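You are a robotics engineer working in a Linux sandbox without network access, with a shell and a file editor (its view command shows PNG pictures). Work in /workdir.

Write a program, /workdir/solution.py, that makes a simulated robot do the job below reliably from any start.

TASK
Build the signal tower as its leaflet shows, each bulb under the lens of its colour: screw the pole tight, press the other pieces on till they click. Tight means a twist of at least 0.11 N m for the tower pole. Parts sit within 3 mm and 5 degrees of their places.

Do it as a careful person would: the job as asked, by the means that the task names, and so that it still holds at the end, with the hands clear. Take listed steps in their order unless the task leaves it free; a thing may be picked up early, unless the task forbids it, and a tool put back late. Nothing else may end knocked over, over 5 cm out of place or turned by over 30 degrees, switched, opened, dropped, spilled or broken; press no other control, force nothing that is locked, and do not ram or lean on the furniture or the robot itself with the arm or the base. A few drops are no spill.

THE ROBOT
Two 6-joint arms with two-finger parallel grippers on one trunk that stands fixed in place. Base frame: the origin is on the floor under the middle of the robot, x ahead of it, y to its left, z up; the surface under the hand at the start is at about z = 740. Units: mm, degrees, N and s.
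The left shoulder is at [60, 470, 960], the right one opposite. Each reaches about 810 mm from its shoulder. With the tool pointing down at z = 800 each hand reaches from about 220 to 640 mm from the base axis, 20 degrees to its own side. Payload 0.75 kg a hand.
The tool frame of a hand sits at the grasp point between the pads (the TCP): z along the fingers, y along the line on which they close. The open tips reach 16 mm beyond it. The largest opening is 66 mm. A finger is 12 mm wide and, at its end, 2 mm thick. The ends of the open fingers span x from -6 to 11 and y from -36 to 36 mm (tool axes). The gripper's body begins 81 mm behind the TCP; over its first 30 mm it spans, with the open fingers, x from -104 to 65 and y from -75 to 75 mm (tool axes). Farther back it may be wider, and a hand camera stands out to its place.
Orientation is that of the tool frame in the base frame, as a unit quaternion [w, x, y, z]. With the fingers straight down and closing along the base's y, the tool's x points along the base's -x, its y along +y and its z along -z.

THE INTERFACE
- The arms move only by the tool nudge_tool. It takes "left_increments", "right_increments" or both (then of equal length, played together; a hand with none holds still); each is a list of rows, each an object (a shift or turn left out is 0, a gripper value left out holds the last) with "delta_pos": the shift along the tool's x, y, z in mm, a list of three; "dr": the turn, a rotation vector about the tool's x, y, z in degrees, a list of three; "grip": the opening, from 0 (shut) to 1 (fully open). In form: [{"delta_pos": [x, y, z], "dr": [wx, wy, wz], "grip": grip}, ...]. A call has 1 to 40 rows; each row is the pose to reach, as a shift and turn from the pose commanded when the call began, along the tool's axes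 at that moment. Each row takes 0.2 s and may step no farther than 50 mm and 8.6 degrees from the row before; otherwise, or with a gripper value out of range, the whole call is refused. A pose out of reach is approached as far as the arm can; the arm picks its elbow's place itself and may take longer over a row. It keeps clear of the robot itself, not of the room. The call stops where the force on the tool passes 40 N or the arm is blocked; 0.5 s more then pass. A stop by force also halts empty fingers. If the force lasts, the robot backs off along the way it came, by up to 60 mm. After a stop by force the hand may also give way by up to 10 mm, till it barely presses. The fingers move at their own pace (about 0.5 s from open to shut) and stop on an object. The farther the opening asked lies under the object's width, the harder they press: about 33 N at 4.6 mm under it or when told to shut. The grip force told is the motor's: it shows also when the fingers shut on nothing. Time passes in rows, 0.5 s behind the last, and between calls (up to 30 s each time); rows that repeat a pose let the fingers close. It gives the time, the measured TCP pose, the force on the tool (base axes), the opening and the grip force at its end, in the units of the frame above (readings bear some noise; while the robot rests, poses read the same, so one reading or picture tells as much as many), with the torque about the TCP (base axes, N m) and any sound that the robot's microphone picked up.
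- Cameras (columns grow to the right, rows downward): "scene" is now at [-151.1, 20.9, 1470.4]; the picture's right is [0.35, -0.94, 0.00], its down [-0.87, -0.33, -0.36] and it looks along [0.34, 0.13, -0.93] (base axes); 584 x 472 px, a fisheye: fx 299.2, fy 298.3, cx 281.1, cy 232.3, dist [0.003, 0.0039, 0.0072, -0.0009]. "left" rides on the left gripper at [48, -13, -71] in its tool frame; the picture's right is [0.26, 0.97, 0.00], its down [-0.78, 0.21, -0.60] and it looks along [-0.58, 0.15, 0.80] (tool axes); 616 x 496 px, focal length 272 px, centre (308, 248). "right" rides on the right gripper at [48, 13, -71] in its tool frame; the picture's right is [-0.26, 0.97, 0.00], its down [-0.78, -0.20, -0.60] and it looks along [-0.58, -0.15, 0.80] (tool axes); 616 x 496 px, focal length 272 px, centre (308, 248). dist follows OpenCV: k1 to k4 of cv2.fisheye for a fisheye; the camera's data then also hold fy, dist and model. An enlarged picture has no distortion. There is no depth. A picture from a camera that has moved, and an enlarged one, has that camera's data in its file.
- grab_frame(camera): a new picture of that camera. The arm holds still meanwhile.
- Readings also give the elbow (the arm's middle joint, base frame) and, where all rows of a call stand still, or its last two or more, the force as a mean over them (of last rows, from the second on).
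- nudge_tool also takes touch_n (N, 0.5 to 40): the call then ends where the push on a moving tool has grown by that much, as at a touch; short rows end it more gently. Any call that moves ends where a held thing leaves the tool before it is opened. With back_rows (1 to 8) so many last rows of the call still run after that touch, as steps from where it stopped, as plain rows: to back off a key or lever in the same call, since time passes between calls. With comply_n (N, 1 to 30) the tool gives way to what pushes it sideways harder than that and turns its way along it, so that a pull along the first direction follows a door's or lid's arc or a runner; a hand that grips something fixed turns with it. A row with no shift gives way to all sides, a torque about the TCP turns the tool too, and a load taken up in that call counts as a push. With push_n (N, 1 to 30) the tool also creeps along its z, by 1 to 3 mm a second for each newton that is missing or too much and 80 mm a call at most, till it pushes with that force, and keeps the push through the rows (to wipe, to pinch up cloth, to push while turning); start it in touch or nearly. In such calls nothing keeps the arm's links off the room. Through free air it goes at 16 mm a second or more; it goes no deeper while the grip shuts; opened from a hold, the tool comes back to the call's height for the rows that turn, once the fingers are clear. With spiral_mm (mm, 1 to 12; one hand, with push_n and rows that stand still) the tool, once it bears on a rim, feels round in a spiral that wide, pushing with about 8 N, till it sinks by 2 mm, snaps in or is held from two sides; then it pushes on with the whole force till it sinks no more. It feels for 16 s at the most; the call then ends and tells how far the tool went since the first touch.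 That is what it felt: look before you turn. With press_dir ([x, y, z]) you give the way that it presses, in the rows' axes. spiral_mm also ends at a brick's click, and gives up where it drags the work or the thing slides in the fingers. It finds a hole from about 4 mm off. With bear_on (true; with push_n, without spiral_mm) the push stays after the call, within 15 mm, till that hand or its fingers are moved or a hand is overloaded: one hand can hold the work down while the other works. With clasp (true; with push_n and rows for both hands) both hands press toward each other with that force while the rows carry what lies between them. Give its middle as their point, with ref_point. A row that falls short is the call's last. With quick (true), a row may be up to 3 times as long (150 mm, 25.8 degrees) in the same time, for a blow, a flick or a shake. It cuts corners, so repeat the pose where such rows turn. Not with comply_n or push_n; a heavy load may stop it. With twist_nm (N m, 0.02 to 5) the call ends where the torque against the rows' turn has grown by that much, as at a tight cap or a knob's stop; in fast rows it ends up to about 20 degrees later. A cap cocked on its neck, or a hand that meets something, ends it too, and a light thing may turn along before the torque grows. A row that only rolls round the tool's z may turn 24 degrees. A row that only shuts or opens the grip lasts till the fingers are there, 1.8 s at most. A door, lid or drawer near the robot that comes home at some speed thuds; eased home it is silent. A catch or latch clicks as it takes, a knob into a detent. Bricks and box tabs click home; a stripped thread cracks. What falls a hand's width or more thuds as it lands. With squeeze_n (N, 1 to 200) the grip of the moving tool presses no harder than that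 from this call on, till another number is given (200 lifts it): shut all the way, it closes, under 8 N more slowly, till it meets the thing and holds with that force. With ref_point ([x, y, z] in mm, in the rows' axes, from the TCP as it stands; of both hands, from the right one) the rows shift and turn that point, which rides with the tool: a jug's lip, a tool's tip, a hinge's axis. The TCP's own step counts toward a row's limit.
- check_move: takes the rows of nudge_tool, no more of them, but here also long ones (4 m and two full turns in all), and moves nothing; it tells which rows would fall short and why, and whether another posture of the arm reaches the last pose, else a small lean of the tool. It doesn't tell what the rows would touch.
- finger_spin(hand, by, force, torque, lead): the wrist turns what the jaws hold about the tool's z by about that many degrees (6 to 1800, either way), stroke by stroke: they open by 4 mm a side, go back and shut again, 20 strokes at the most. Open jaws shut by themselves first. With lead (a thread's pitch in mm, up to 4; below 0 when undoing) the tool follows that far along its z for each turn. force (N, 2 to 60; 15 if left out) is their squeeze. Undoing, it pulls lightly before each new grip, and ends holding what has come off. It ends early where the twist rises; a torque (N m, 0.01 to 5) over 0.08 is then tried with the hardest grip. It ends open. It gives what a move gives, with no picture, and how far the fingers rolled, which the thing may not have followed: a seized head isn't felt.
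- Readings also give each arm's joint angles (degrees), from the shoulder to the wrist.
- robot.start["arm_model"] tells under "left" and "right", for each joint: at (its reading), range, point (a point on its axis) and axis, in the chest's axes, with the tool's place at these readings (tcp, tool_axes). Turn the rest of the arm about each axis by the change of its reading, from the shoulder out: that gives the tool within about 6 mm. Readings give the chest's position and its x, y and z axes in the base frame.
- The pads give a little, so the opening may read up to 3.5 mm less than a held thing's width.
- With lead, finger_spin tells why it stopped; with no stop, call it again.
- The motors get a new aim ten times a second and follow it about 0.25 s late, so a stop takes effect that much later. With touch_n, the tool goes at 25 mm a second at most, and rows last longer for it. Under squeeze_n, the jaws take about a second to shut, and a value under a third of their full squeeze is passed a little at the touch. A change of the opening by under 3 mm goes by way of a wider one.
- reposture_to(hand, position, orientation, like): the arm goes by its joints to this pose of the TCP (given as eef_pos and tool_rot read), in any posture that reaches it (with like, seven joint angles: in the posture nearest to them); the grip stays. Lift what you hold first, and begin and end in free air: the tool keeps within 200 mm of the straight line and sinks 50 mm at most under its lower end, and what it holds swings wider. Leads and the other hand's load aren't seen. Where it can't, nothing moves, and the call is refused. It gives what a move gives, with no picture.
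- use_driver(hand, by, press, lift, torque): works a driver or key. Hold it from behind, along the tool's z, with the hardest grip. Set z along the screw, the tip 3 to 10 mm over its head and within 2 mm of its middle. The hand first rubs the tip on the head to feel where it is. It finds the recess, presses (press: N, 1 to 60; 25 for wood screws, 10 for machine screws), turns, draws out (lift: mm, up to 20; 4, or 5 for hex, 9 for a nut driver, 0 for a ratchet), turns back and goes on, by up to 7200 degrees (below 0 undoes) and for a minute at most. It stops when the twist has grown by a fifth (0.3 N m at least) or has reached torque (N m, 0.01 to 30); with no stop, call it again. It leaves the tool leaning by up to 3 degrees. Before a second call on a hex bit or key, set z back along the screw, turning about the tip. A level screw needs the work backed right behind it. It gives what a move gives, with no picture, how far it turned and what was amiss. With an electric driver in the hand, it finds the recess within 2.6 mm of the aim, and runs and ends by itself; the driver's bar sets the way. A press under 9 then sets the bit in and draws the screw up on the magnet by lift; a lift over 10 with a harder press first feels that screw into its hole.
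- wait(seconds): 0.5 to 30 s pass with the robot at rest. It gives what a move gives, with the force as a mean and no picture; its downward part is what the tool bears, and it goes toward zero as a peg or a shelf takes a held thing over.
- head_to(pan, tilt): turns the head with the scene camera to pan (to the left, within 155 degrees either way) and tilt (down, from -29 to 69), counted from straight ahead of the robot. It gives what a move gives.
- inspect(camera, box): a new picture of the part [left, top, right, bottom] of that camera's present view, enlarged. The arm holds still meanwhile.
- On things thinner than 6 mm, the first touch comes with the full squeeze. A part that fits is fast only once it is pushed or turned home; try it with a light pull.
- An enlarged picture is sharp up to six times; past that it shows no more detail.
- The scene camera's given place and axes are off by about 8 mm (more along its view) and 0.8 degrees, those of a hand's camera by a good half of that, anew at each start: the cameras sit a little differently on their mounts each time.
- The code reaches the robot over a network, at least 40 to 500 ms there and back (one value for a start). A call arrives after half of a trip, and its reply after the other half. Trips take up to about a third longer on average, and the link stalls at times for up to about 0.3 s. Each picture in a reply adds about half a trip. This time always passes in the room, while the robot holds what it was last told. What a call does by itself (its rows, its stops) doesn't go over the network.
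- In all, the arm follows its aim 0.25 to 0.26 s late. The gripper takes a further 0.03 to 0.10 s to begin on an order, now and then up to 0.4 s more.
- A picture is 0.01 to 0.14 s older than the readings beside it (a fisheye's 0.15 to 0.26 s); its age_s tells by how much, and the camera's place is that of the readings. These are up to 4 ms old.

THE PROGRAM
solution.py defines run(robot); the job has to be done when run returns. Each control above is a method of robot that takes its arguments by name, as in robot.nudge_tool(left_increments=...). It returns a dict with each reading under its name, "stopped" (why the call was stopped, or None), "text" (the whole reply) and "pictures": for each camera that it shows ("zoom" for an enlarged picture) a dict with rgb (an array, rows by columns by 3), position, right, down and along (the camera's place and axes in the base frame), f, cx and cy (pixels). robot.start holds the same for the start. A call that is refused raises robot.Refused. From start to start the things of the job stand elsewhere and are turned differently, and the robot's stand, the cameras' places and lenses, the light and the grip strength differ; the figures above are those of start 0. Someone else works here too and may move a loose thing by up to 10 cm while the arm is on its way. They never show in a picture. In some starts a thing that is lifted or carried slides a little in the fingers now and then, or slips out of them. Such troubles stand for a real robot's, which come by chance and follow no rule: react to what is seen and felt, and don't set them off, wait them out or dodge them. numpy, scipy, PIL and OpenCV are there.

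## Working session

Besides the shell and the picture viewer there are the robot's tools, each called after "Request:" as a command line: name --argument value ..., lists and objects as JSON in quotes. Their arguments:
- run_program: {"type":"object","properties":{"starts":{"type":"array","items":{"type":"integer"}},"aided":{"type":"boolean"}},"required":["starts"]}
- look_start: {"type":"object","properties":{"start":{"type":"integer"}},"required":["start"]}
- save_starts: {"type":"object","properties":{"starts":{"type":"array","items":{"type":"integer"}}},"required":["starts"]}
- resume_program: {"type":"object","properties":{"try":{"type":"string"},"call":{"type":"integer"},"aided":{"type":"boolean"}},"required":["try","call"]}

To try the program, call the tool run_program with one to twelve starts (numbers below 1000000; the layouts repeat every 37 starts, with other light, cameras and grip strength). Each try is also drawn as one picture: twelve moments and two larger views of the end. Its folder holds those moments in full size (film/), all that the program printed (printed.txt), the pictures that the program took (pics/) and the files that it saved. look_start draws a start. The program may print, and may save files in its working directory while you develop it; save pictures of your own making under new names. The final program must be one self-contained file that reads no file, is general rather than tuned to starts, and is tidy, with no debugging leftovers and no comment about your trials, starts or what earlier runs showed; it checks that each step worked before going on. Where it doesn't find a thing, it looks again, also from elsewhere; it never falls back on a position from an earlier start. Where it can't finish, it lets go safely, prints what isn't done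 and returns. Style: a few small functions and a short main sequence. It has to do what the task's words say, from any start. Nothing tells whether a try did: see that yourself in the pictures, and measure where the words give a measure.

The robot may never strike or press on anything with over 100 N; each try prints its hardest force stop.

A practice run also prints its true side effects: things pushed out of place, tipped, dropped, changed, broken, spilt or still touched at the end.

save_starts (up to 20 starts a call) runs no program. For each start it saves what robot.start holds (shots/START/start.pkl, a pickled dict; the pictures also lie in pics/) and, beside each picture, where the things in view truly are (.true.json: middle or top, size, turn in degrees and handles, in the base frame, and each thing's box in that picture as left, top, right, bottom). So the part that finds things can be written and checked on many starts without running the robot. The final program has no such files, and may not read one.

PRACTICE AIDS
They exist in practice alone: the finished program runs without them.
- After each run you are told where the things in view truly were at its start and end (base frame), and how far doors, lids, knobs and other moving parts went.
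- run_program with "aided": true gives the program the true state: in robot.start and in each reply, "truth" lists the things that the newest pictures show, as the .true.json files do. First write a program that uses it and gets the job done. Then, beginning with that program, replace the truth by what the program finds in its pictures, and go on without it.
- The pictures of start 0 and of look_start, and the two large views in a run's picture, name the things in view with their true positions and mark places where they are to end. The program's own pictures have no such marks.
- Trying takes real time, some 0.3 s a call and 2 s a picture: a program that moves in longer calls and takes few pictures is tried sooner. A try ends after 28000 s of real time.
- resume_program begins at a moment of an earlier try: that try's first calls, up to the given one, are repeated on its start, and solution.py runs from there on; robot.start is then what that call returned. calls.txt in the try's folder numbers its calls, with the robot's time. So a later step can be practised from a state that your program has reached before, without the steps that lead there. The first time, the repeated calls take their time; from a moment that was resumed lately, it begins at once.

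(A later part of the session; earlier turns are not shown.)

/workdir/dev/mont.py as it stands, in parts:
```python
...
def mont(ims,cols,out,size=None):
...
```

Request:
resume_program --try "016_start0" --call 191 --aided true

```text
start 0: the program ran to its end; ended at 604 s after 276 calls; force stops 0; side effects: none; picture: runs/018_start0/film.png
truly, at the start (base frame, mm): foot collar middle [464.0, -174.0, 747.0], turned -175.0 degrees; tower pole middle [478.0, -255.0, 772.0], turned 47.0 degrees; terminal housing middle [476.0, 74.0, 765.0], turned -47.0 degrees; green bulb middle [308.0, -198.0, 754.0], turned -117.0 degrees; green lens middle [299.0, 83.0, 767.0], turned -170.0 degrees; amber bulb middle [359.0, 260.0, 754.0], turned -138.0 degrees; amber lens middle [279.0, -32.0, 767.0], turned 15.0 degrees; red bulb middle [381.0, 139.0, 754.0], turned -112.0 degrees; red lens middle [289.0, -313.0, 767.0], turned 15.0 degrees; tower buzzer middle [433.0, -333.0, 756.0], turned 148.0 degrees; top cover middle [296.0, 224.0, 748.0], turned -97.0 degrees; tower foot middle [430.0, -75.0, 758.0], turned -90.0 degrees; clamp plate middle [680.0, 355.0, 744.0], turned 0.0 degrees; signal tower leaflet middle [690.0, -135.0, 873.0], turned -91.0 degrees
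truly, at the end (base frame, mm): foot collar middle [391.0, -13.0, 761.0], turned -159.0 degrees; tower pole middle [391.0, -14.0, 796.0], turned 75.0 degrees; terminal housing middle [391.0, -14.0, 839.0], turned -61.0 degrees; green lens middle [391.0, -14.0, 877.0], turned -167.0 degrees; amber lens middle [391.0, -14.0, 918.0], turned 4.0 degrees; red bulb middle [257.0, 87.0, 749.0], turned 72.0 degrees; red lens middle [391.0, -14.0, 958.0], turned 31.0 degrees; tower buzzer middle [391.0, -14.0, 986.0], turned 178.0 degrees; top cover middle [296.0, 224.0, 748.0], turned -97.0 degrees; tower foot middle [391.0, -14.0, 758.0], turned -80.0 degrees
.6] T [-0.17  0.29  0.04] w 65.7 0.1 q [51.6 39.3 50.4  5.2 84.  -3.3] 
done lens [391.0, -14.0, 930.0, 985.0] tilt 0 yaw 32.0| collar [391.0, -13.0, 754.0, 769.0] tilt 0 yaw -159.0| foot [391.0, -14.0, 740.0, 776.0] tilt 0 yaw -80.0|
sight 0.42 [0.3 0.3 0.5 0.1 0.2] [388.2 -22.3 733. ] [-1.   0.5  0. ] foot [391.0, -14.0, 740.0, 776.0] tilt 0 yaw -80.0|
tower buzzer 0 score 0.69 E [-1.1 -0.   0. ] base [ 429.3 -340.2  739.5] pad off [ 7.3 -0.7 28.8]
tower buzzer 1 score 0.73 E [-1.5 -1.6  0. ] base [ 433.  -342.4  739.2] pad off [4.3 0.4 7.1]
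tower buzzer 2 score 0.68 E [-1.5 -1.7  0. ] base [ 433.7 -341.8  739.6] pad off [ 0.6  0.2 -1.6]
shut right t 576.1 p [ 434.4 -342.   761.1] err [-0.7 -1.3 -4.1] [-0.3  0.5 -0.3] F [-0.6 -1.4  1.1] T [ 0.08 -0.2  -0.07] w 48.4 33.3 q [ 17.7  25.4 121.3   6.8  19.4  -8.1] 
held 0.63 [-0.6 -0.4 -0.3] [ 0.5 -0.8 -0.1] buzzer [425.0, -338.0, 785.0, 819.0] tilt 2 yaw 147.0|
tower buzzer hover 0 sc 0.66 0.6 sd [0.28 0.19 1.24 0.12 0.2 ] E [-1.6 -3.3  0. ] base [389.5 -22.4 735.8] off [-0.8 -0.5  2.6] tilt [-2.1  0.1  0. ] buzzer [389.0, -14.0, 977.0, 1011.0] tilt 3 yaw 178.0| foot [391.0, -14.0, 740.0, 776.0] tilt 0 yaw -80.0|
tower buzzer hover 1 sc 0.67 0.67 sd [0.28 0.16 1.08 0.1  0.17] E [-1.4 -4.   0. ] base [391.3 -22.  732.4] off [-2.2  1.1  9.1] tilt [-0.5 -0.5  0. ] buzzer [389.0, -12.0, 982.0, 1015.0] tilt 1 yaw 178.0| foot [391.0, -14.0, 740.0, 776.0] tilt 0 yaw -80.0|
tower buzzer hover 2 sc 0.67 0.67 sd [0.27 0.16 1.01 0.1  0.17] E [-1.5 -3.9  0. ] base [391.4 -21.8 732.5] off [-0.5  0.2  3.2] tilt [-0. -0.  0.] buzzer [391.0, -13.0, 976.0, 1009.0] tilt 1 yaw 178.0| foot [391.0, -14.0, 740.0, 776.0] tilt 0 yaw -80.0|
over buzzer [391.0, -14.0, 976.0, 1009.0] tilt 1 yaw 178.0|
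over right t 588.7 p [ 391.3  -21.  1000. ] err [ -0.4   2.3 -28.1] [-2.7  1.7  0. ] F [13.2 16.8  3.3] T [-0.27  0.13  0.01] w 48.4 33.2 q [51.8 32.8 54.6  5.1 79.5 -2.6] 
p3 right t 594.2 p [391.9 -23.  994.1] err [  0.9   1.4 -20.2] [-1.4  1.2  0.1] F [ 8.9 12.2  3.7] T [ 0.   -0.07 -0.05] w 48.4 33.0 q [51.4 32.  57.   5.6 77.4 -3.3] ['heard: snap']
p3 buzzer [391.0, -16.0, 970.0, 1003.0] tilt 1 yaw 178.0|
open right t 596.9 p [391.4 -23.1 991.2] err [-0.5 -0.1 -6.9] [-0.4  0.6  0. ] F [-1.7 -2.9  1. ] T [ 0.12  0.01 -0.02] w 65.9 0.1 q [51.4 32.5 56.8  5.8 77.8 -3.3] 
done buzzer [391.0, -14.0, 970.0, 1002.0] tilt 0 yaw 178.0| collar [391.0, -13.0, 754.0, 769.0] tilt 0 yaw -159.0| foot [391.0, -14.0, 740.0, 776.0] tilt 0 yaw -80.0|
```

```bash
cd /workdir; sed -E 's/ T \[[^]]*\]//; s/ q \[[^]]*\]//; s/ sd \[[^]]*\]//; s/ yaw [-0-9.]*//g; s/\.0([],])/\1/g; s/  +/ /g' runs/018_start0/printed.txt | grep -v -E " [01] score|hover [01]|^over (left|right)|^open" | cut -c1-190
```

```text
repost right t 256.4 p [ 257.5 -202.8 935.9] err [ -2.5 -2.8 -14.1] [-1.8 1.1 0.1] F [ 0.3 1.9 -6.8] w 65.6 0.2 
sight 0.48 [0.4 0.4 0.6 0.3 0.5] [386.5 -23.8 742.5] [-1.8 -0.5 0. ] foot [391, -14, 740, 776] tilt 0|
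green bulb 2 score 0.36 E [-0.1 -0.3 0. ] base [ 311.2 -207.8 738.7] pad off [-1.2 0.6 -0.3]
shut right t 278.9 p [ 311.1 -208.1 761.3] err [-2.5 -3.7 -3.3] [-0.7 0.6 -0.2] F [-4.6 -5. 1.2] w 17.0 32.6 
held 0.48 [ 0.7 0.1 -6.6] [ 0.3 0.8 -0.1] bulb [309, -202, 790, 818] tilt 1|
green bulb hover 2 sc 0.48 0.67 E [-1.3 -3.7 0. ] base [391.7 -21.1 741.6] off [-0. -0.6 4.7] tilt [-0.1 0.7 0. ] bulb [393, -13, 864, 893] tilt 2| foot [391, -14, 740, 776] tilt 0|
over bulb [393, -13, 864, 893] tilt 2|
p3 right t 295.1 p [395.1 -18.8 885.1] err [-0.4 1.8 6.9] [ 0.4 -0.5 -0.3] F [ 3.4 4.8 14.3] w 16.9 32.4 
p3 bulb [395, -10, 860, 893] tilt 15|
p7 right t 296.6 p [393.8 -19.9 880.4] err [0. 3.1 9. ] [ 1.1 -0.4 -0.1] F [-5.6 -4.7 9.8] w 16.7 32.3 
p7 bulb [393, -11, 855, 888] tilt 17|
p12 right t 298.0 p [393.8 -20. 880.1] err [ 2.2 5.9 17. ] [ 1.9 -1.4 -0.1] F [-2.3 -1.2 15.1] w 16.7 33.1 
p12 bulb [393, -11, 855, 888] tilt 17|
p18 right t 299.5 p [392.8 -21. 877.5] err [ 3.7 8.4 24.5] [ 2.7 -2. -0. ] F [ 1.5 2.3 19.6] w 16.6 32.6 ['heard: snap']
p18 bulb [391, -13, 856, 885] tilt 2|
done bulb [391, -14, 856, 884] tilt 0| collar [391, -13, 754, 769] tilt 0| foot [391, -14, 740, 776] tilt 0|
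sight 0.6 [0.2 0.2 0.8 0.2 0.3] [392.2 -14.1 735.9] [-0.7 -0.1 0. ] foot [391, -14, 740, 776] tilt 0|
green lens 2 score 0.53 E [2.3 2.6 0. ] base [297. 84. 737.3] pad off [0.8 0.8 0.1]
shut left t 328.7 p [295.9 82.5 768. ] err [1.8 0.3 5.8] [-0.3 -0.7 -0. ] F [-0.2 0.3 3.9] w 49.0 33.0 
held 0.53 [-0.7 -0.8 -0.5] [-0.1 -0.2 0. ] lens [293, 91, 779, 836] tilt 2|
green lens hover 2 sc 0.56 0.68 E [-1. 0.7 0. ] base [389.9 -13.2 739.4] off [-0.4 -0.1 1.8] tilt [0. 0.4 0. ] lens [391, -14, 859, 919] tilt 4| foot [391, -14, 740, 776] tilt 0|
over lens [391, -14, 859, 919] tilt 4|
p3 left t 346.7 p [390.8 -14.5 882.7] err [1.4 2.2 6.8] [-0.2 -0.9 0.1] F [1. 0.5 2. ] w 49.0 33.1 
p3 lens [392, -15, 853, 912] tilt 4|
p7 left t 348.1 p [390.9 -13.6 879.7] err [ 3.4 0.4 11.2] [-1. -1.6 0. ] F [ 2.3 -2.4 4.5] w 49.0 33.2 
p7 lens [392, -14, 850, 909] tilt 3|
p12 left t 349.6 p [390.7 -12.7 877.5] err [ 5.5 -2. 18.3] [-1.9 -2.1 -0. ] F [ 5.3 -6.7 11.4] w 49.0 32.5 ['heard: snap, pop']
p12 lens [391, -13, 849, 905] tilt 1|
done lens [391, -13, 850, 905] tilt 0| collar [391, -13, 754, 769] tilt 0| foot [391, -14, 740, 776] tilt 0|
sight 0.63 [0.2 0.2 0.6 0.1 0.2] [391.1 -12.9 734.9] [-0.6 0.5 0. ] foot [391, -14, 740, 776] tilt 0|
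amber bulb 2 score 0.52 E [-0.3 0.3 0. ] base [357. 259.7 740.8] pad off [0.7 0.4 0.5]
shut left t 381.5 p [356.5 259.4 763.5] err [2.6 0.1 5.8] [-0.3 -0.7 0.1] F [ 3.2 -1.5 5.1] w 16.2 33.1 
held 0.57 [-1.1 -0.4 -0.4] [ 0.2 -0.5 -0. ] bulb [349, 264, 788, 816] tilt 2|
amber bulb hover 2 sc 0.53 0.62 E [-0.1 1.8 0. ] base [388.7 -12.6 735.7] off [-0.9 0.3 -0.8] tilt [-0.1 0.6 0. ] bulb [388, -13, 901, 930] tilt 0| foot [391, -14, 740, 776] tilt 0|
over bulb [389, -12, 902, 930] tilt 0|
p3 left t 399.6 p [389.1 -11.8 919.6] err [-0.3 0.9 0.6] [ 0.1 -0.5 0.1] F [ 2.6 -4.1 2. ] w 16.2 32.7 ['heard: snap']
p3 bulb [390, -13, 897, 925] tilt 1|
done bulb [391, -13, 896, 924] tilt 0| collar [391, -13, 754, 769] tilt 0| foot [391, -14, 740, 776] tilt 0|
sight 0.45 [0.4 0.3 0.7 0.2 0.4] [383.9 -24.6 739.8] [-2.4 0.7 0. ] foot [391, -14, 740, 776] tilt 0|
amber lens 2 score 0.55 E [-2. -0.5 0. ] base [284.5 -42.5 740.2] pad off [-0.2 0.1 -0.1]
shut right t 427.8 p [284.8 -42.8 770.8] err [-0.4 0.6 -1.2] [-0.2 0.3 -0.1] F [0.5 1.3 7.7] w 48.7 33.0 
held 0.58 [-0.6 0. -0.1] [-0.3 -0.2 0.1] lens [277, -40, 776, 835] tilt 3|
amber lens hover 2 sc 0.62 0.63 E [-2.2 -2.5 0. ] base [391.1 -22.3 738. ] off [-0.4 -0.5 1.3] tilt [-0.3 0.2 0. ] lens [390, -14, 896, 954] tilt 2| foot [391, -14, 740, 776] tilt 0|
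over lens [389, -14, 895, 953] tilt 2|
p3 right t 444.3 p [390.7 -23. 921.6] err [1.8 0.3 0.2] [ 0.1 -0.1 -0.2] F [3.3 3.3 5.9] w 48.7 33.1 ['heard: snap']
p3 lens [390, -14, 890, 945] tilt 0|
done lens [391, -14, 890, 945] tilt 0| collar [391, -13, 754, 769] tilt 0| foot [391, -14, 740, 776] tilt 0|
sight 0.65 [0.3 0.2 0.5 0.1 0.2] [390.7 -13.5 732.9] [-0.4 0.6 0. ] foot [391, -14, 740, 776] tilt 0|
red bulb 2 score 0.53 E [-0.7 0.2 0. ] base [378.7 138.4 739.4] pad off [ 0.5 -0.1 -1. ]
shut left t 474.6 p [378.3 138.2 761. ] err [ 2.5 -0.6 5.8] [-0.3 -0.8 0.2] F [-1.1 2.2 4.9] w 16.4 33.2 
held 0.58 [-1. 0.2 -0.2] [ 0.2 -0. -0.1] bulb [372, 146, 781, 810] tilt 3|
red bulb hover 2 sc 0.55 0.63 E [-0.3 1.8 0. ] base [388.2 -14. 733.6] off [0. 0.8 1.1] tilt [0.2 0.2 0. ] bulb [389, -13, 945, 973] tilt 1| foot [391, -14, 740, 776] tilt 0|
over bulb [388, -13, 945, 973] tilt 1|
p3 left t 490.4 p [387.9 -14. 965.2] err [2. 0.7 5.3] [-0.4 -0.9 0.4] F [ 9.4 -13.2 10.2] w 16.4 32.3 
p3 bulb [388, -14, 944, 973] tilt 2|
p7 left t 491.8 p [387.5 -12.5 965. ] err [ 3.1 -0.1 13.1] [-1.4 -1.7 0.2] F [ 4.3 -4.6 11.9] w 16.4 33.7 
p7 bulb [388, -13, 944, 973] tilt 2|
p12 left t 493.3 p [385.9 -11.4 964. ] err [ 3.4 -1.7 22.1] [-2.3 -2.3 0.4] F [ 6.2 -9. 16.4] w 16.3 32.7 
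p12 bulb [386, -11, 943, 973] tilt 6|
p18 left t 494.8 p [384.3 -9.6 959.8] err [ 4.1 -3.2 29.8] [-3.1 -2.9 0.4] F [ 3.1 -4.2 17.6] w 16.8 32.8 
p18 bulb [383, -8, 936, 972] tilt 31|
p26 left t 496.5 p [382.1 -6.3 956.2] err [ 4.9 -4.3 41.7] [-4. -3.6 0.4] F [ 6.5 -7.2 28.1] w 16.5 33.0 
p26 bulb [381, -4, 934, 969] tilt 45|
done bulb [257, 87, 738, 759] tilt 90| collar [391, -13, 754, 769] tilt 0| foot [391, -14, 740, 776] tilt 0|
sight 0.35 [0.3 0.3 1. 0.2 0.3] [389.8 -20.9 725. ] [-0.6 0.5 0. ] foot [391, -14, 740, 776] tilt 0|
red lens 2 score 0.61 E [-1.4 -0.2 0. ] base [ 288.7 -320.9 738.7] pad off [ 0.1 -0.4 -1.3]
shut right t 527.2 p [ 288.7 -320.6 767.9] err [ 0.1 0.1 -0.4] [-0.2 0.3 -0. ] F [-0.6 0.6 3.4] w 48.8 33.1 
held 0.62 [-1. 0.4 -0.7] [ 0.2 -0.5 -0. ] lens [283, -320, 790, 847] tilt 2|
red lens hover 2 sc 0.64 0.65 E [-1.2 -3.9 0. ] base [390. -20.4 739.7] off [ 0.2 0.2 -4.7] tilt [0.3 0.4 0. ] lens [391, -13, 933, 990] tilt 2| foot [391, -14, 740, 776] tilt 0|
over lens [391, -13, 931, 989] tilt 3|
p3 right t 545.4 p [393. -20.3 960.8] err [1.8 0.7 6.1] [ 0.6 -0.6 -0.1] F [ 5.1 5.6 14.2] w 48.8 32.6 ['heard: snap']
p3 lens [393, -13, 929, 986] tilt 1|
done lens [391, -14, 930, 985] tilt 0| collar [391, -13, 754, 769] tilt 0| foot [391, -14, 740, 776] tilt 0|
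sight 0.42 [0.3 0.3 0.5 0.1 0.2] [388.2 -22.3 733. ] [-1. 0.5 0. ] foot [391, -14, 740, 776] tilt 0|
tower buzzer 2 score 0.68 E [-1.5 -1.7 0. ] base [ 433.7 -341.8 739.6] pad off [ 0.6 0.2 -1.6]
shut right t 576.1 p [ 434.4 -342. 761.1] err [-0.7 -1.3 -4.1] [-0.3 0.5 -0.3] F [-0.6 -1.4 1.1] w 48.4 33.3 
held 0.63 [-0.6 -0.4 -0.3] [ 0.5 -0.8 -0.1] buzzer [425, -338, 785, 819] tilt 2|
tower buzzer hover 2 sc 0.67 0.67 E [-1.5 -3.9 0. ] base [391.4 -21.8 732.5] off [-0.5 0.2 3.2] tilt [-0. -0. 0.] buzzer [391, -13, 976, 1009] tilt 1| foot [391, -14, 740, 776] tilt 0|
over buzzer [391, -14, 976, 1009] tilt 1|
p3 right t 594.2 p [391.9 -23. 994.1] err [ 0.9 1.4 -20.2] [-1.4 1.2 0.1] F [ 8.9 12.2 3.7] w 48.4 33.0 ['heard: snap']
p3 buzzer [391, -16, 970, 1003] tilt 1|
done buzzer [391, -14, 970, 1002] tilt 0| collar [391, -13, 754, 769] tilt 0| foot [391, -14, 740, 776] tilt 0|
```

```bash
cd /workdir; cat > dev/tags.py <<'E'
import pickle,cv2,sys,re
sys.path.insert(0,'/workdir/dev'); from mont import mont
L=[e for e in pickle.load(open(sys.argv[1]+'/log.pkl','rb')) if 'pic' in e]
if len(sys.argv)==2: print([(i,e['tag']) for i,e in enumerate(L)]); sys.exit()
ims=[]
for i in map(int,sys.argv[4:]):
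    e=L[i]; im=(255*(e['pic']['rgb'][::-1,::-1,::-1]/255.)**.6).astype('uint8').copy(); cv2.putText(im,f"{i} {e['tag']}",(4,24),0,.8,(0,255,255),2); ims.append(im)
mont(ims,int(sys.argv[2]),'/workdir/pics/a.png',int(sys.argv[3]))
E
python3 dev/tags.py runs/018_start0
```

```text
[(0, 'sight'), (1, 'green bulb pick0'), (2, 'green bulb pick1'), (3, 'green bulb pick2'), (4, 'green bulb held'), (5, 'green bulb hover0'), (6, 'green bulb hover1'), (7, 'green bulb hover2'), (8, 'over'), (9, 'p3'), (10, 'p7'), (11, 'p12'), (12, 'p18'), (13, 'done'), (14, 'sight'), (15, 'green lens pick0'), (16, 'green lens pick1'), (17, 'green lens pick2'), (18, 'green lens held'), (19, 'green lens hover0'), (20, 'green lens hover1'), (21, 'green lens hover2'), (22, 'over'), (23, 'p3'), (24, 'p7'), (25, 'p12'), (26, 'done'), (27, 'sight'), (28, 'amber bulb pick0'), (29, 'amber bulb pick1'), (30, 'amber bulb pick2'), (31, 'amber bulb held'), (32, 'amber bulb hover0'), (33, 'amber bulb hover1'), (34, 'amber bulb hover2'), (35, 'over'), (36, 'p3'), (37, 'done'), (38, 'sight'), (39, 'amber lens pick0'), (40, 'amber lens pick1'), (41, 'amber lens pick2'), (42, 'amber lens held'), (43, 'amber lens hover0'), (44, 'amber lens hover1'), (45, 'amber lens hover2'), (46, 'over'), (47, 'p3'), (48, 'done'), (49, 'sight'), (50, 'red bulb pick0'), (51, 'red bulb pick1'), (52, 'red bulb pick2'), (53, 'red bulb held'), (54, 'red bulb hover0'), (55, 'red bulb hover1'), (56, 'red bulb hover2'), (57, 'over'), (58, 'p3'), (59, 'p7'), (60, 'p12'), (61, 'p18'), (62, 'p26'), (63, 'done'), (64, 'sight'), (65, 'red lens pick0'), (66, 'red lens pick1'), (67, 'red lens pick2'), (68, 'red lens held'), (69, 'red lens hover0'), (70, 'red lens hover1'), (71, 'red lens hover2'), (72, 'over'), (73, 'p3'), (74, 'done'), (75, 'sight'),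 (76, 'tower buzzer pick0'), (77, 'tower buzzer pick1'), (78, 'tower buzzer pick2'), (79, 'tower buzzer held'), (80, 'tower buzzer hover0'), (81, 'tower buzzer hover1'), (82, 'tower buzzer hover2'), (83, 'over'), (84, 'p3'), (85, 'done')]
```

```bash
cd /workdir; python3 dev/tags.py runs/018_start0 4 480 7 8 9 13 21 22 25 26 56 57 61 85
```

```text
(no output)
```

View /workdir/pics/a.png

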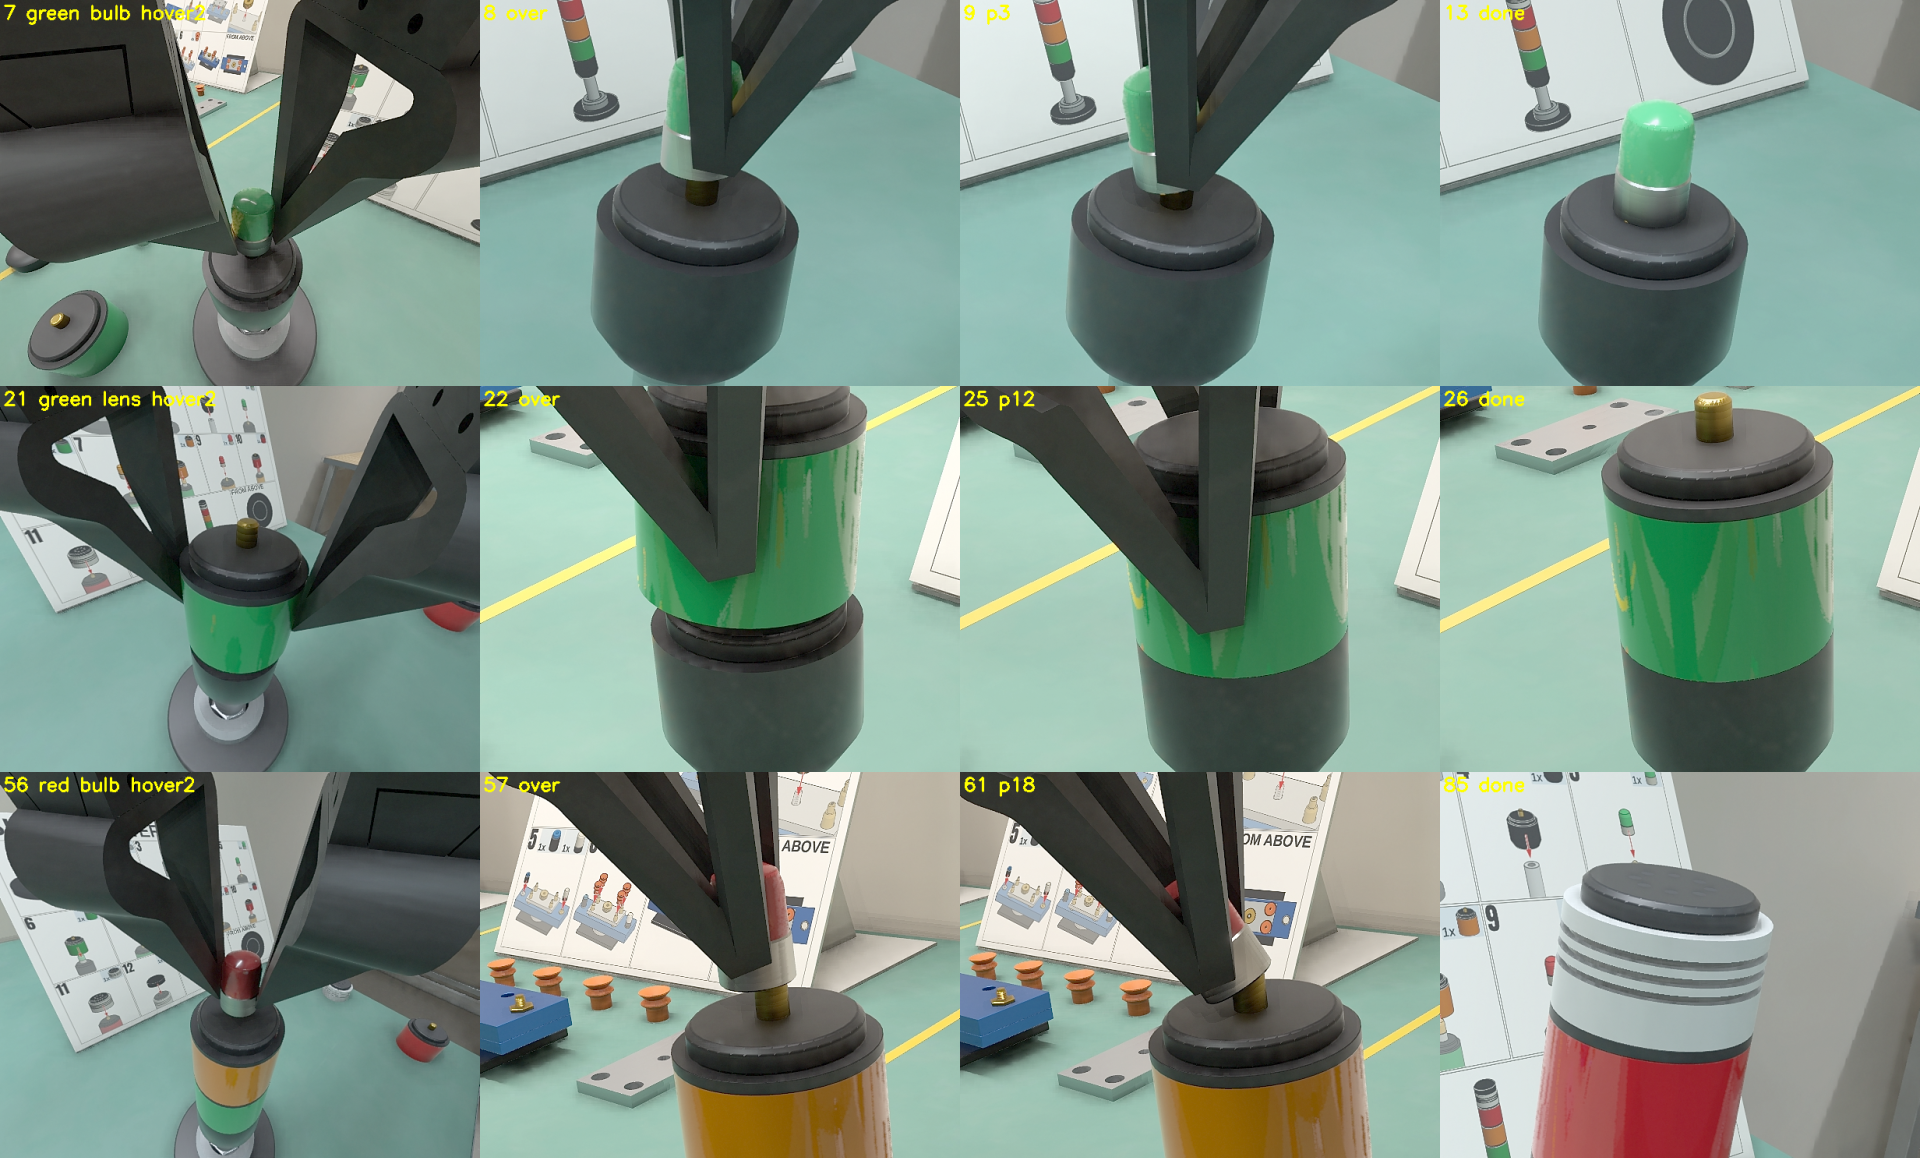

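```bash
cd /workdir && ls -la . dev runs && wc -l dev/*.py && cat dev/lib0.py
```

```text
.:
total 60
drwxr-xr-x  7 agent agent  4096 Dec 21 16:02 .
drwxr-xr-x 22 root  root   4096 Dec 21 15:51 ..
drwxr-xr-x  2 agent agent  4096 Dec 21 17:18 dev
drwxr-xr-x  2 agent agent  4096 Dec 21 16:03 pics
drwxr-xr-x 24 agent agent  4096 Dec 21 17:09 runs
drwxr-xr-x 39 agent agent  4096 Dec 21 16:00 shots
-rw-r--r--  1 agent agent 29003 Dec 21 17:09 solution.py
drwxr-xr-x  3 agent agent  4096 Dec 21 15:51 start0

dev:
total 104
drwxr-xr-x 2 agent agent  4096 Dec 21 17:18 .
drwxr-xr-x 7 agent agent  4096 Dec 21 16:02 ..
-rw-r--r-- 1 agent agent  2678 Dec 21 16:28 act0.py
-rw-r--r-- 1 agent agent  8269 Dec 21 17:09 act1.py
-rw-r--r-- 1 agent agent   713 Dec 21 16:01 base.py
-rw-r--r-- 1 agent agent  2711 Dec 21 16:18 c1.py
-rw-r--r-- 1 agent agent  3496 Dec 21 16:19 c2.py
-rw-r--r-- 1 agent agent  1277 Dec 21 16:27 c3.py
-rw-r--r-- 1 agent agent  1062 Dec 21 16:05 e1.py
-rw-r--r-- 1 agent agent  2204 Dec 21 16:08 e2.py
-rw-r--r-- 1 agent agent   374 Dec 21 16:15 e3.py
-rw-r--r-- 1 agent agent  2118 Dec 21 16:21 e4.py
-rw-r--r-- 1 agent agent  1575 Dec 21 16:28 e5.py
-rw-r--r-- 1 agent agent  1858 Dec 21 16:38 e6.py
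-rw-r--r-- 1 agent agent  2429 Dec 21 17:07 e7.py
-rw-r--r-- 1 agent agent  2755 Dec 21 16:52 e8.py
-rw-r--r-- 1 agent agent  4474 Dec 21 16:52 lib0.py
-rw-r--r-- 1 agent agent  1802 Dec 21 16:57 m0.py
-rw-r--r-- 1 agent agent   819 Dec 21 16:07 mont.py
-rw-r--r-- 1 agent agent   506 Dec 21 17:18 tags.py
-rw-r--r-- 1 agent agent 12029 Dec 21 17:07 vis0.py

runs:
total 96
drwxr-xr-x 24 agent agent 4096 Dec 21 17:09 .
drwxr-xr-x  7 agent agent 4096 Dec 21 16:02 ..
drwxr-xr-x  4 agent agent 4096 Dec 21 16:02 003_start0
drwxr-xr-x  4 agent agent 4096 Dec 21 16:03 004_start0
drwxr-xr-x  4 agent agent 4096 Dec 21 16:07 005_start0
drwxr-xr-x  4 agent agent 4096 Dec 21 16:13 006_start0
drwxr-xr-x  4 agent agent 4096 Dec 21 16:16 007_start0
drwxr-xr-x  4 agent agent 4096 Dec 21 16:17 007_start13
drwxr-xr-x  4 agent agent 4096 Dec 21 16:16 007_start19
drwxr-xr-x  4 agent agent 4096 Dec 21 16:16 007_start2
drwxr-xr-x  4 agent agent 4096 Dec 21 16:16 007_start4
drwxr-xr-x  4 agent agent 4096 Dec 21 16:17 007_start8
drwxr-xr-x  4 agent agent 4096 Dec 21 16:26 008_start0
drwxr-xr-x  4 agent agent 4096 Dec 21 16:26 008_start9
drwxr-xr-x  4 agent agent 4096 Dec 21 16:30 009_start0
drwxr-xr-x  4 agent agent 4096 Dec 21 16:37 010_start0
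drwxr-xr-x  4 agent agent 4096 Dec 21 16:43 011_start0
drwxr-xr-x  4 agent agent 4096 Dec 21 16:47 012_start0
drwxr-xr-x  4 agent agent 4096 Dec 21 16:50 013_start0
drwxr-xr-x  4 agent agent 4096 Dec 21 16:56 014_start0
drwxr-xr-x  4 agent agent 4096 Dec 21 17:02 015_start0
drwxr-xr-x  4 agent agent 4096 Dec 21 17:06 016_start0
drwxr-xr-x  3 agent agent 4096 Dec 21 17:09 017_start0
drwxr-xr-x  4 agent agent 4096 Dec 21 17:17 018_start0
   46 dev/act0.py
  136 dev/act1.py
   15 dev/base.py
   48 dev/c1.py
   69 dev/c2.py
   21 dev/c3.py
   23 dev/e1.py
   36 dev/e2.py
   10 dev/e3.py
   34 dev/e4.py
   23 dev/e5.py
   30 dev/e6.py
   35 dev/e7.py
   45 dev/e8.py
   76 dev/lib0.py
    2 dev/m0.py
   17 dev/mont.py
    8 dev/tags.py
  191 dev/vis0.py
  865 total
import numpy as np, cv2, pickle, json, time
from scipy.spatial.transform import Rotation as Rot
UP = np.array([0, 0, 1.0])
def quat_to_R(q):
    return Rot.from_quat([q[1], q[2], q[3], q[0]]).as_matrix()
def rotvec(v):
    return Rot.from_rotvec(v).as_matrix()
def project(cam, P):
    d = np.atleast_2d(P) - cam['position']
    x, y, z = d @ cam['right'], d @ cam['down'], d @ cam['along']
    if cam.get('model') == 'fisheye':
        r = np.hypot(x, y); th = np.arctan2(r, z); k = cam['dist']
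        td = th * (1 + k[0]*th**2 + k[1]*th**4 + k[2]*th**6 + k[3]*th**8)
        s = td / np.maximum(r, 1e-9)
        return np.stack([cam['cx'] + cam['f']*x*s, cam['cy'] + cam['fy']*y*s], -1)
    return np.stack([cam['cx'] + cam['f']*x/z, cam['cy'] + cam['f']*y/z], -1)
def tool_R(heading, lean):
    """Tool whose fingers point down, leaning by lean (deg) toward heading (deg)."""
    return Rot.from_euler('ZY', [heading, -lean], degrees=True).as_matrix() @ np.diag([-1.0, 1.0, -1.0])
SH = {'left': np.array([60, 470, 960.]), 'right': np.array([60, -470, 960.])}
def heading(h, p):
    return np.degrees(np.arctan2(p[1]-SH[h][1], p[0]-SH[h][0]))
LOG = []
class Arm:
    def __init__(s, robot, h):
        s.robot, s.h = robot, h
        s.take(robot.start); s.cp, s.cR = s.p.copy(), s.R.copy()
    def take(s, r):
        h = s.h
        s.r = r; s.p = np.array(r[h+'_eef_pos']); s.R = quat_to_R(r[h+'_tool_rot'])
        s.f = np.array(r[h+'_wrist_force']); s.tq = np.array(r[h+'_torque']); s.q = np.array(r[h+'_joint angles']); s.w = r[h+'_width']
    def rows(s, poses, grip=None, **kw):
        rows = []
        for p, R in poses:
            row = {'delta_pos': [float(v) for v in s.cR.T @ (p - s.cp)], 'dr': [float(v) for v in Rot.from_matrix(s.cR.T @ R).as_rotvec(degrees=True)]}
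            if grip is not None: row['grip'] = grip
            rows.append(row)
        r = s.robot.nudge_tool(**{s.h+'_increments': rows}, **kw)
        s.take(r); s.cp, s.cR = np.array(poses[-1][0], float), poses[-1][1]
        if r['stopped'] or 'push_n' in kw:
            s.cp, s.cR = s.p.copy(), s.R.copy()
        return r
    def to(s, p, R=None, step=35, turn=7, hold=0, **kw):
        p = np.array(p, float); R = s.cR if R is None else R
        w = Rot.from_matrix(R @ s.cR.T).as_rotvec()
        n = int(max(1, np.ceil(np.linalg.norm(p-s.cp)/step), np.ceil(np.degrees(np.linalg.norm(w))/turn)))
        return s.rows([(s.cp+(p-s.cp)*(i+1)/n, rotvec(w*(i+1)/n) @ s.cR) for i in range(n)] + [(p, R)]*hold, **kw)
    def show(s, tag=''):
        e = Rot.from_matrix(s.R @ s.cR.T).as_rotvec(degrees=True)
        extra = [l for l in s.r['text'].split('\n') if not l.startswith(('t:', 'left_', 'right_', 'chest', 'head pan', 'left joints', 'right joints', 'stops so far'))]
        print(tag, s.h, 't', s.r['t'], 'p', s.p.round(1), 'err', (s.p-s.cp).round(1), e.round(1), 'F', s.f, 'T', s.tq, 'w', s.w, s.r[s.h+'_grip_force'], 'q', s.q[[0,1,3,4,5,6]], [e[:170] for e in extra] or '')
def snap(robot, cam, tag, arms=(), box=None):
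    r = robot.grab_frame(camera=cam) if box is None else robot.inspect(camera=cam, box=[int(v) for v in box])
    pic = r['pictures'][cam if box is None else 'zoom']
    LOG.append(dict(tag=tag, cam=cam, pic=pic, truth=r.get('truth'), arms={a.h: dict(p=a.p, R=a.R, q=a.q, cp=a.cp, cR=a.cR, w=a.w, f=a.f) for a in arms}))
    return pic, {t['name']: t for t in (r.get('truth') or [])}
def dump():
    pickle.dump(LOG, open('log.pkl', 'wb'))
np.set_printoptions(suppress=True, linewidth=250)
class Chain:
    def __init__(s, robot, h):
        m = robot.start['arm_model'][h]; k = [0, 1, 3, 4, 5, 6]
        s.at = np.array(m['at'])[k]; s.pt = np.array(m['point'])[k] + robot.start['chest position']
        s.ax = np.array(m['axis'])[k]; s.ax /= np.linalg.norm(s.ax, axis=1)[:, None]
        s.tcp = np.array(m['tcp']) + robot.start['chest position']; s.R0 = Rot.from_matrix(np.array(m['tool_axes']).T).as_matrix()
    def fk(s, q):
        R, t = np.eye(3), np.zeros(3); A, P = [], []
        for i in range(6):
            A.append(R @ s.ax[i]); P.append(R @ s.pt[i] + t)
            Q = rotvec(s.ax[i]*np.radians(q[i]-s.at[i]))
            t = t + R @ (s.pt[i] - Q @ s.pt[i]); R = R @ Q
        p = R @ s.tcp + t; A, P = np.array(A), np.array(P)
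        return p, R @ s.R0, np.vstack([np.cross(A, p-P).T*np.pi/180, A.T])
K6 = [0, 1, 3, 4, 5, 6]
def gap(p1, R1, p0, R0):
    return np.r_[p1-p0, Rot.from_matrix(R1 @ R0.T).as_rotvec(degrees=True)]
```

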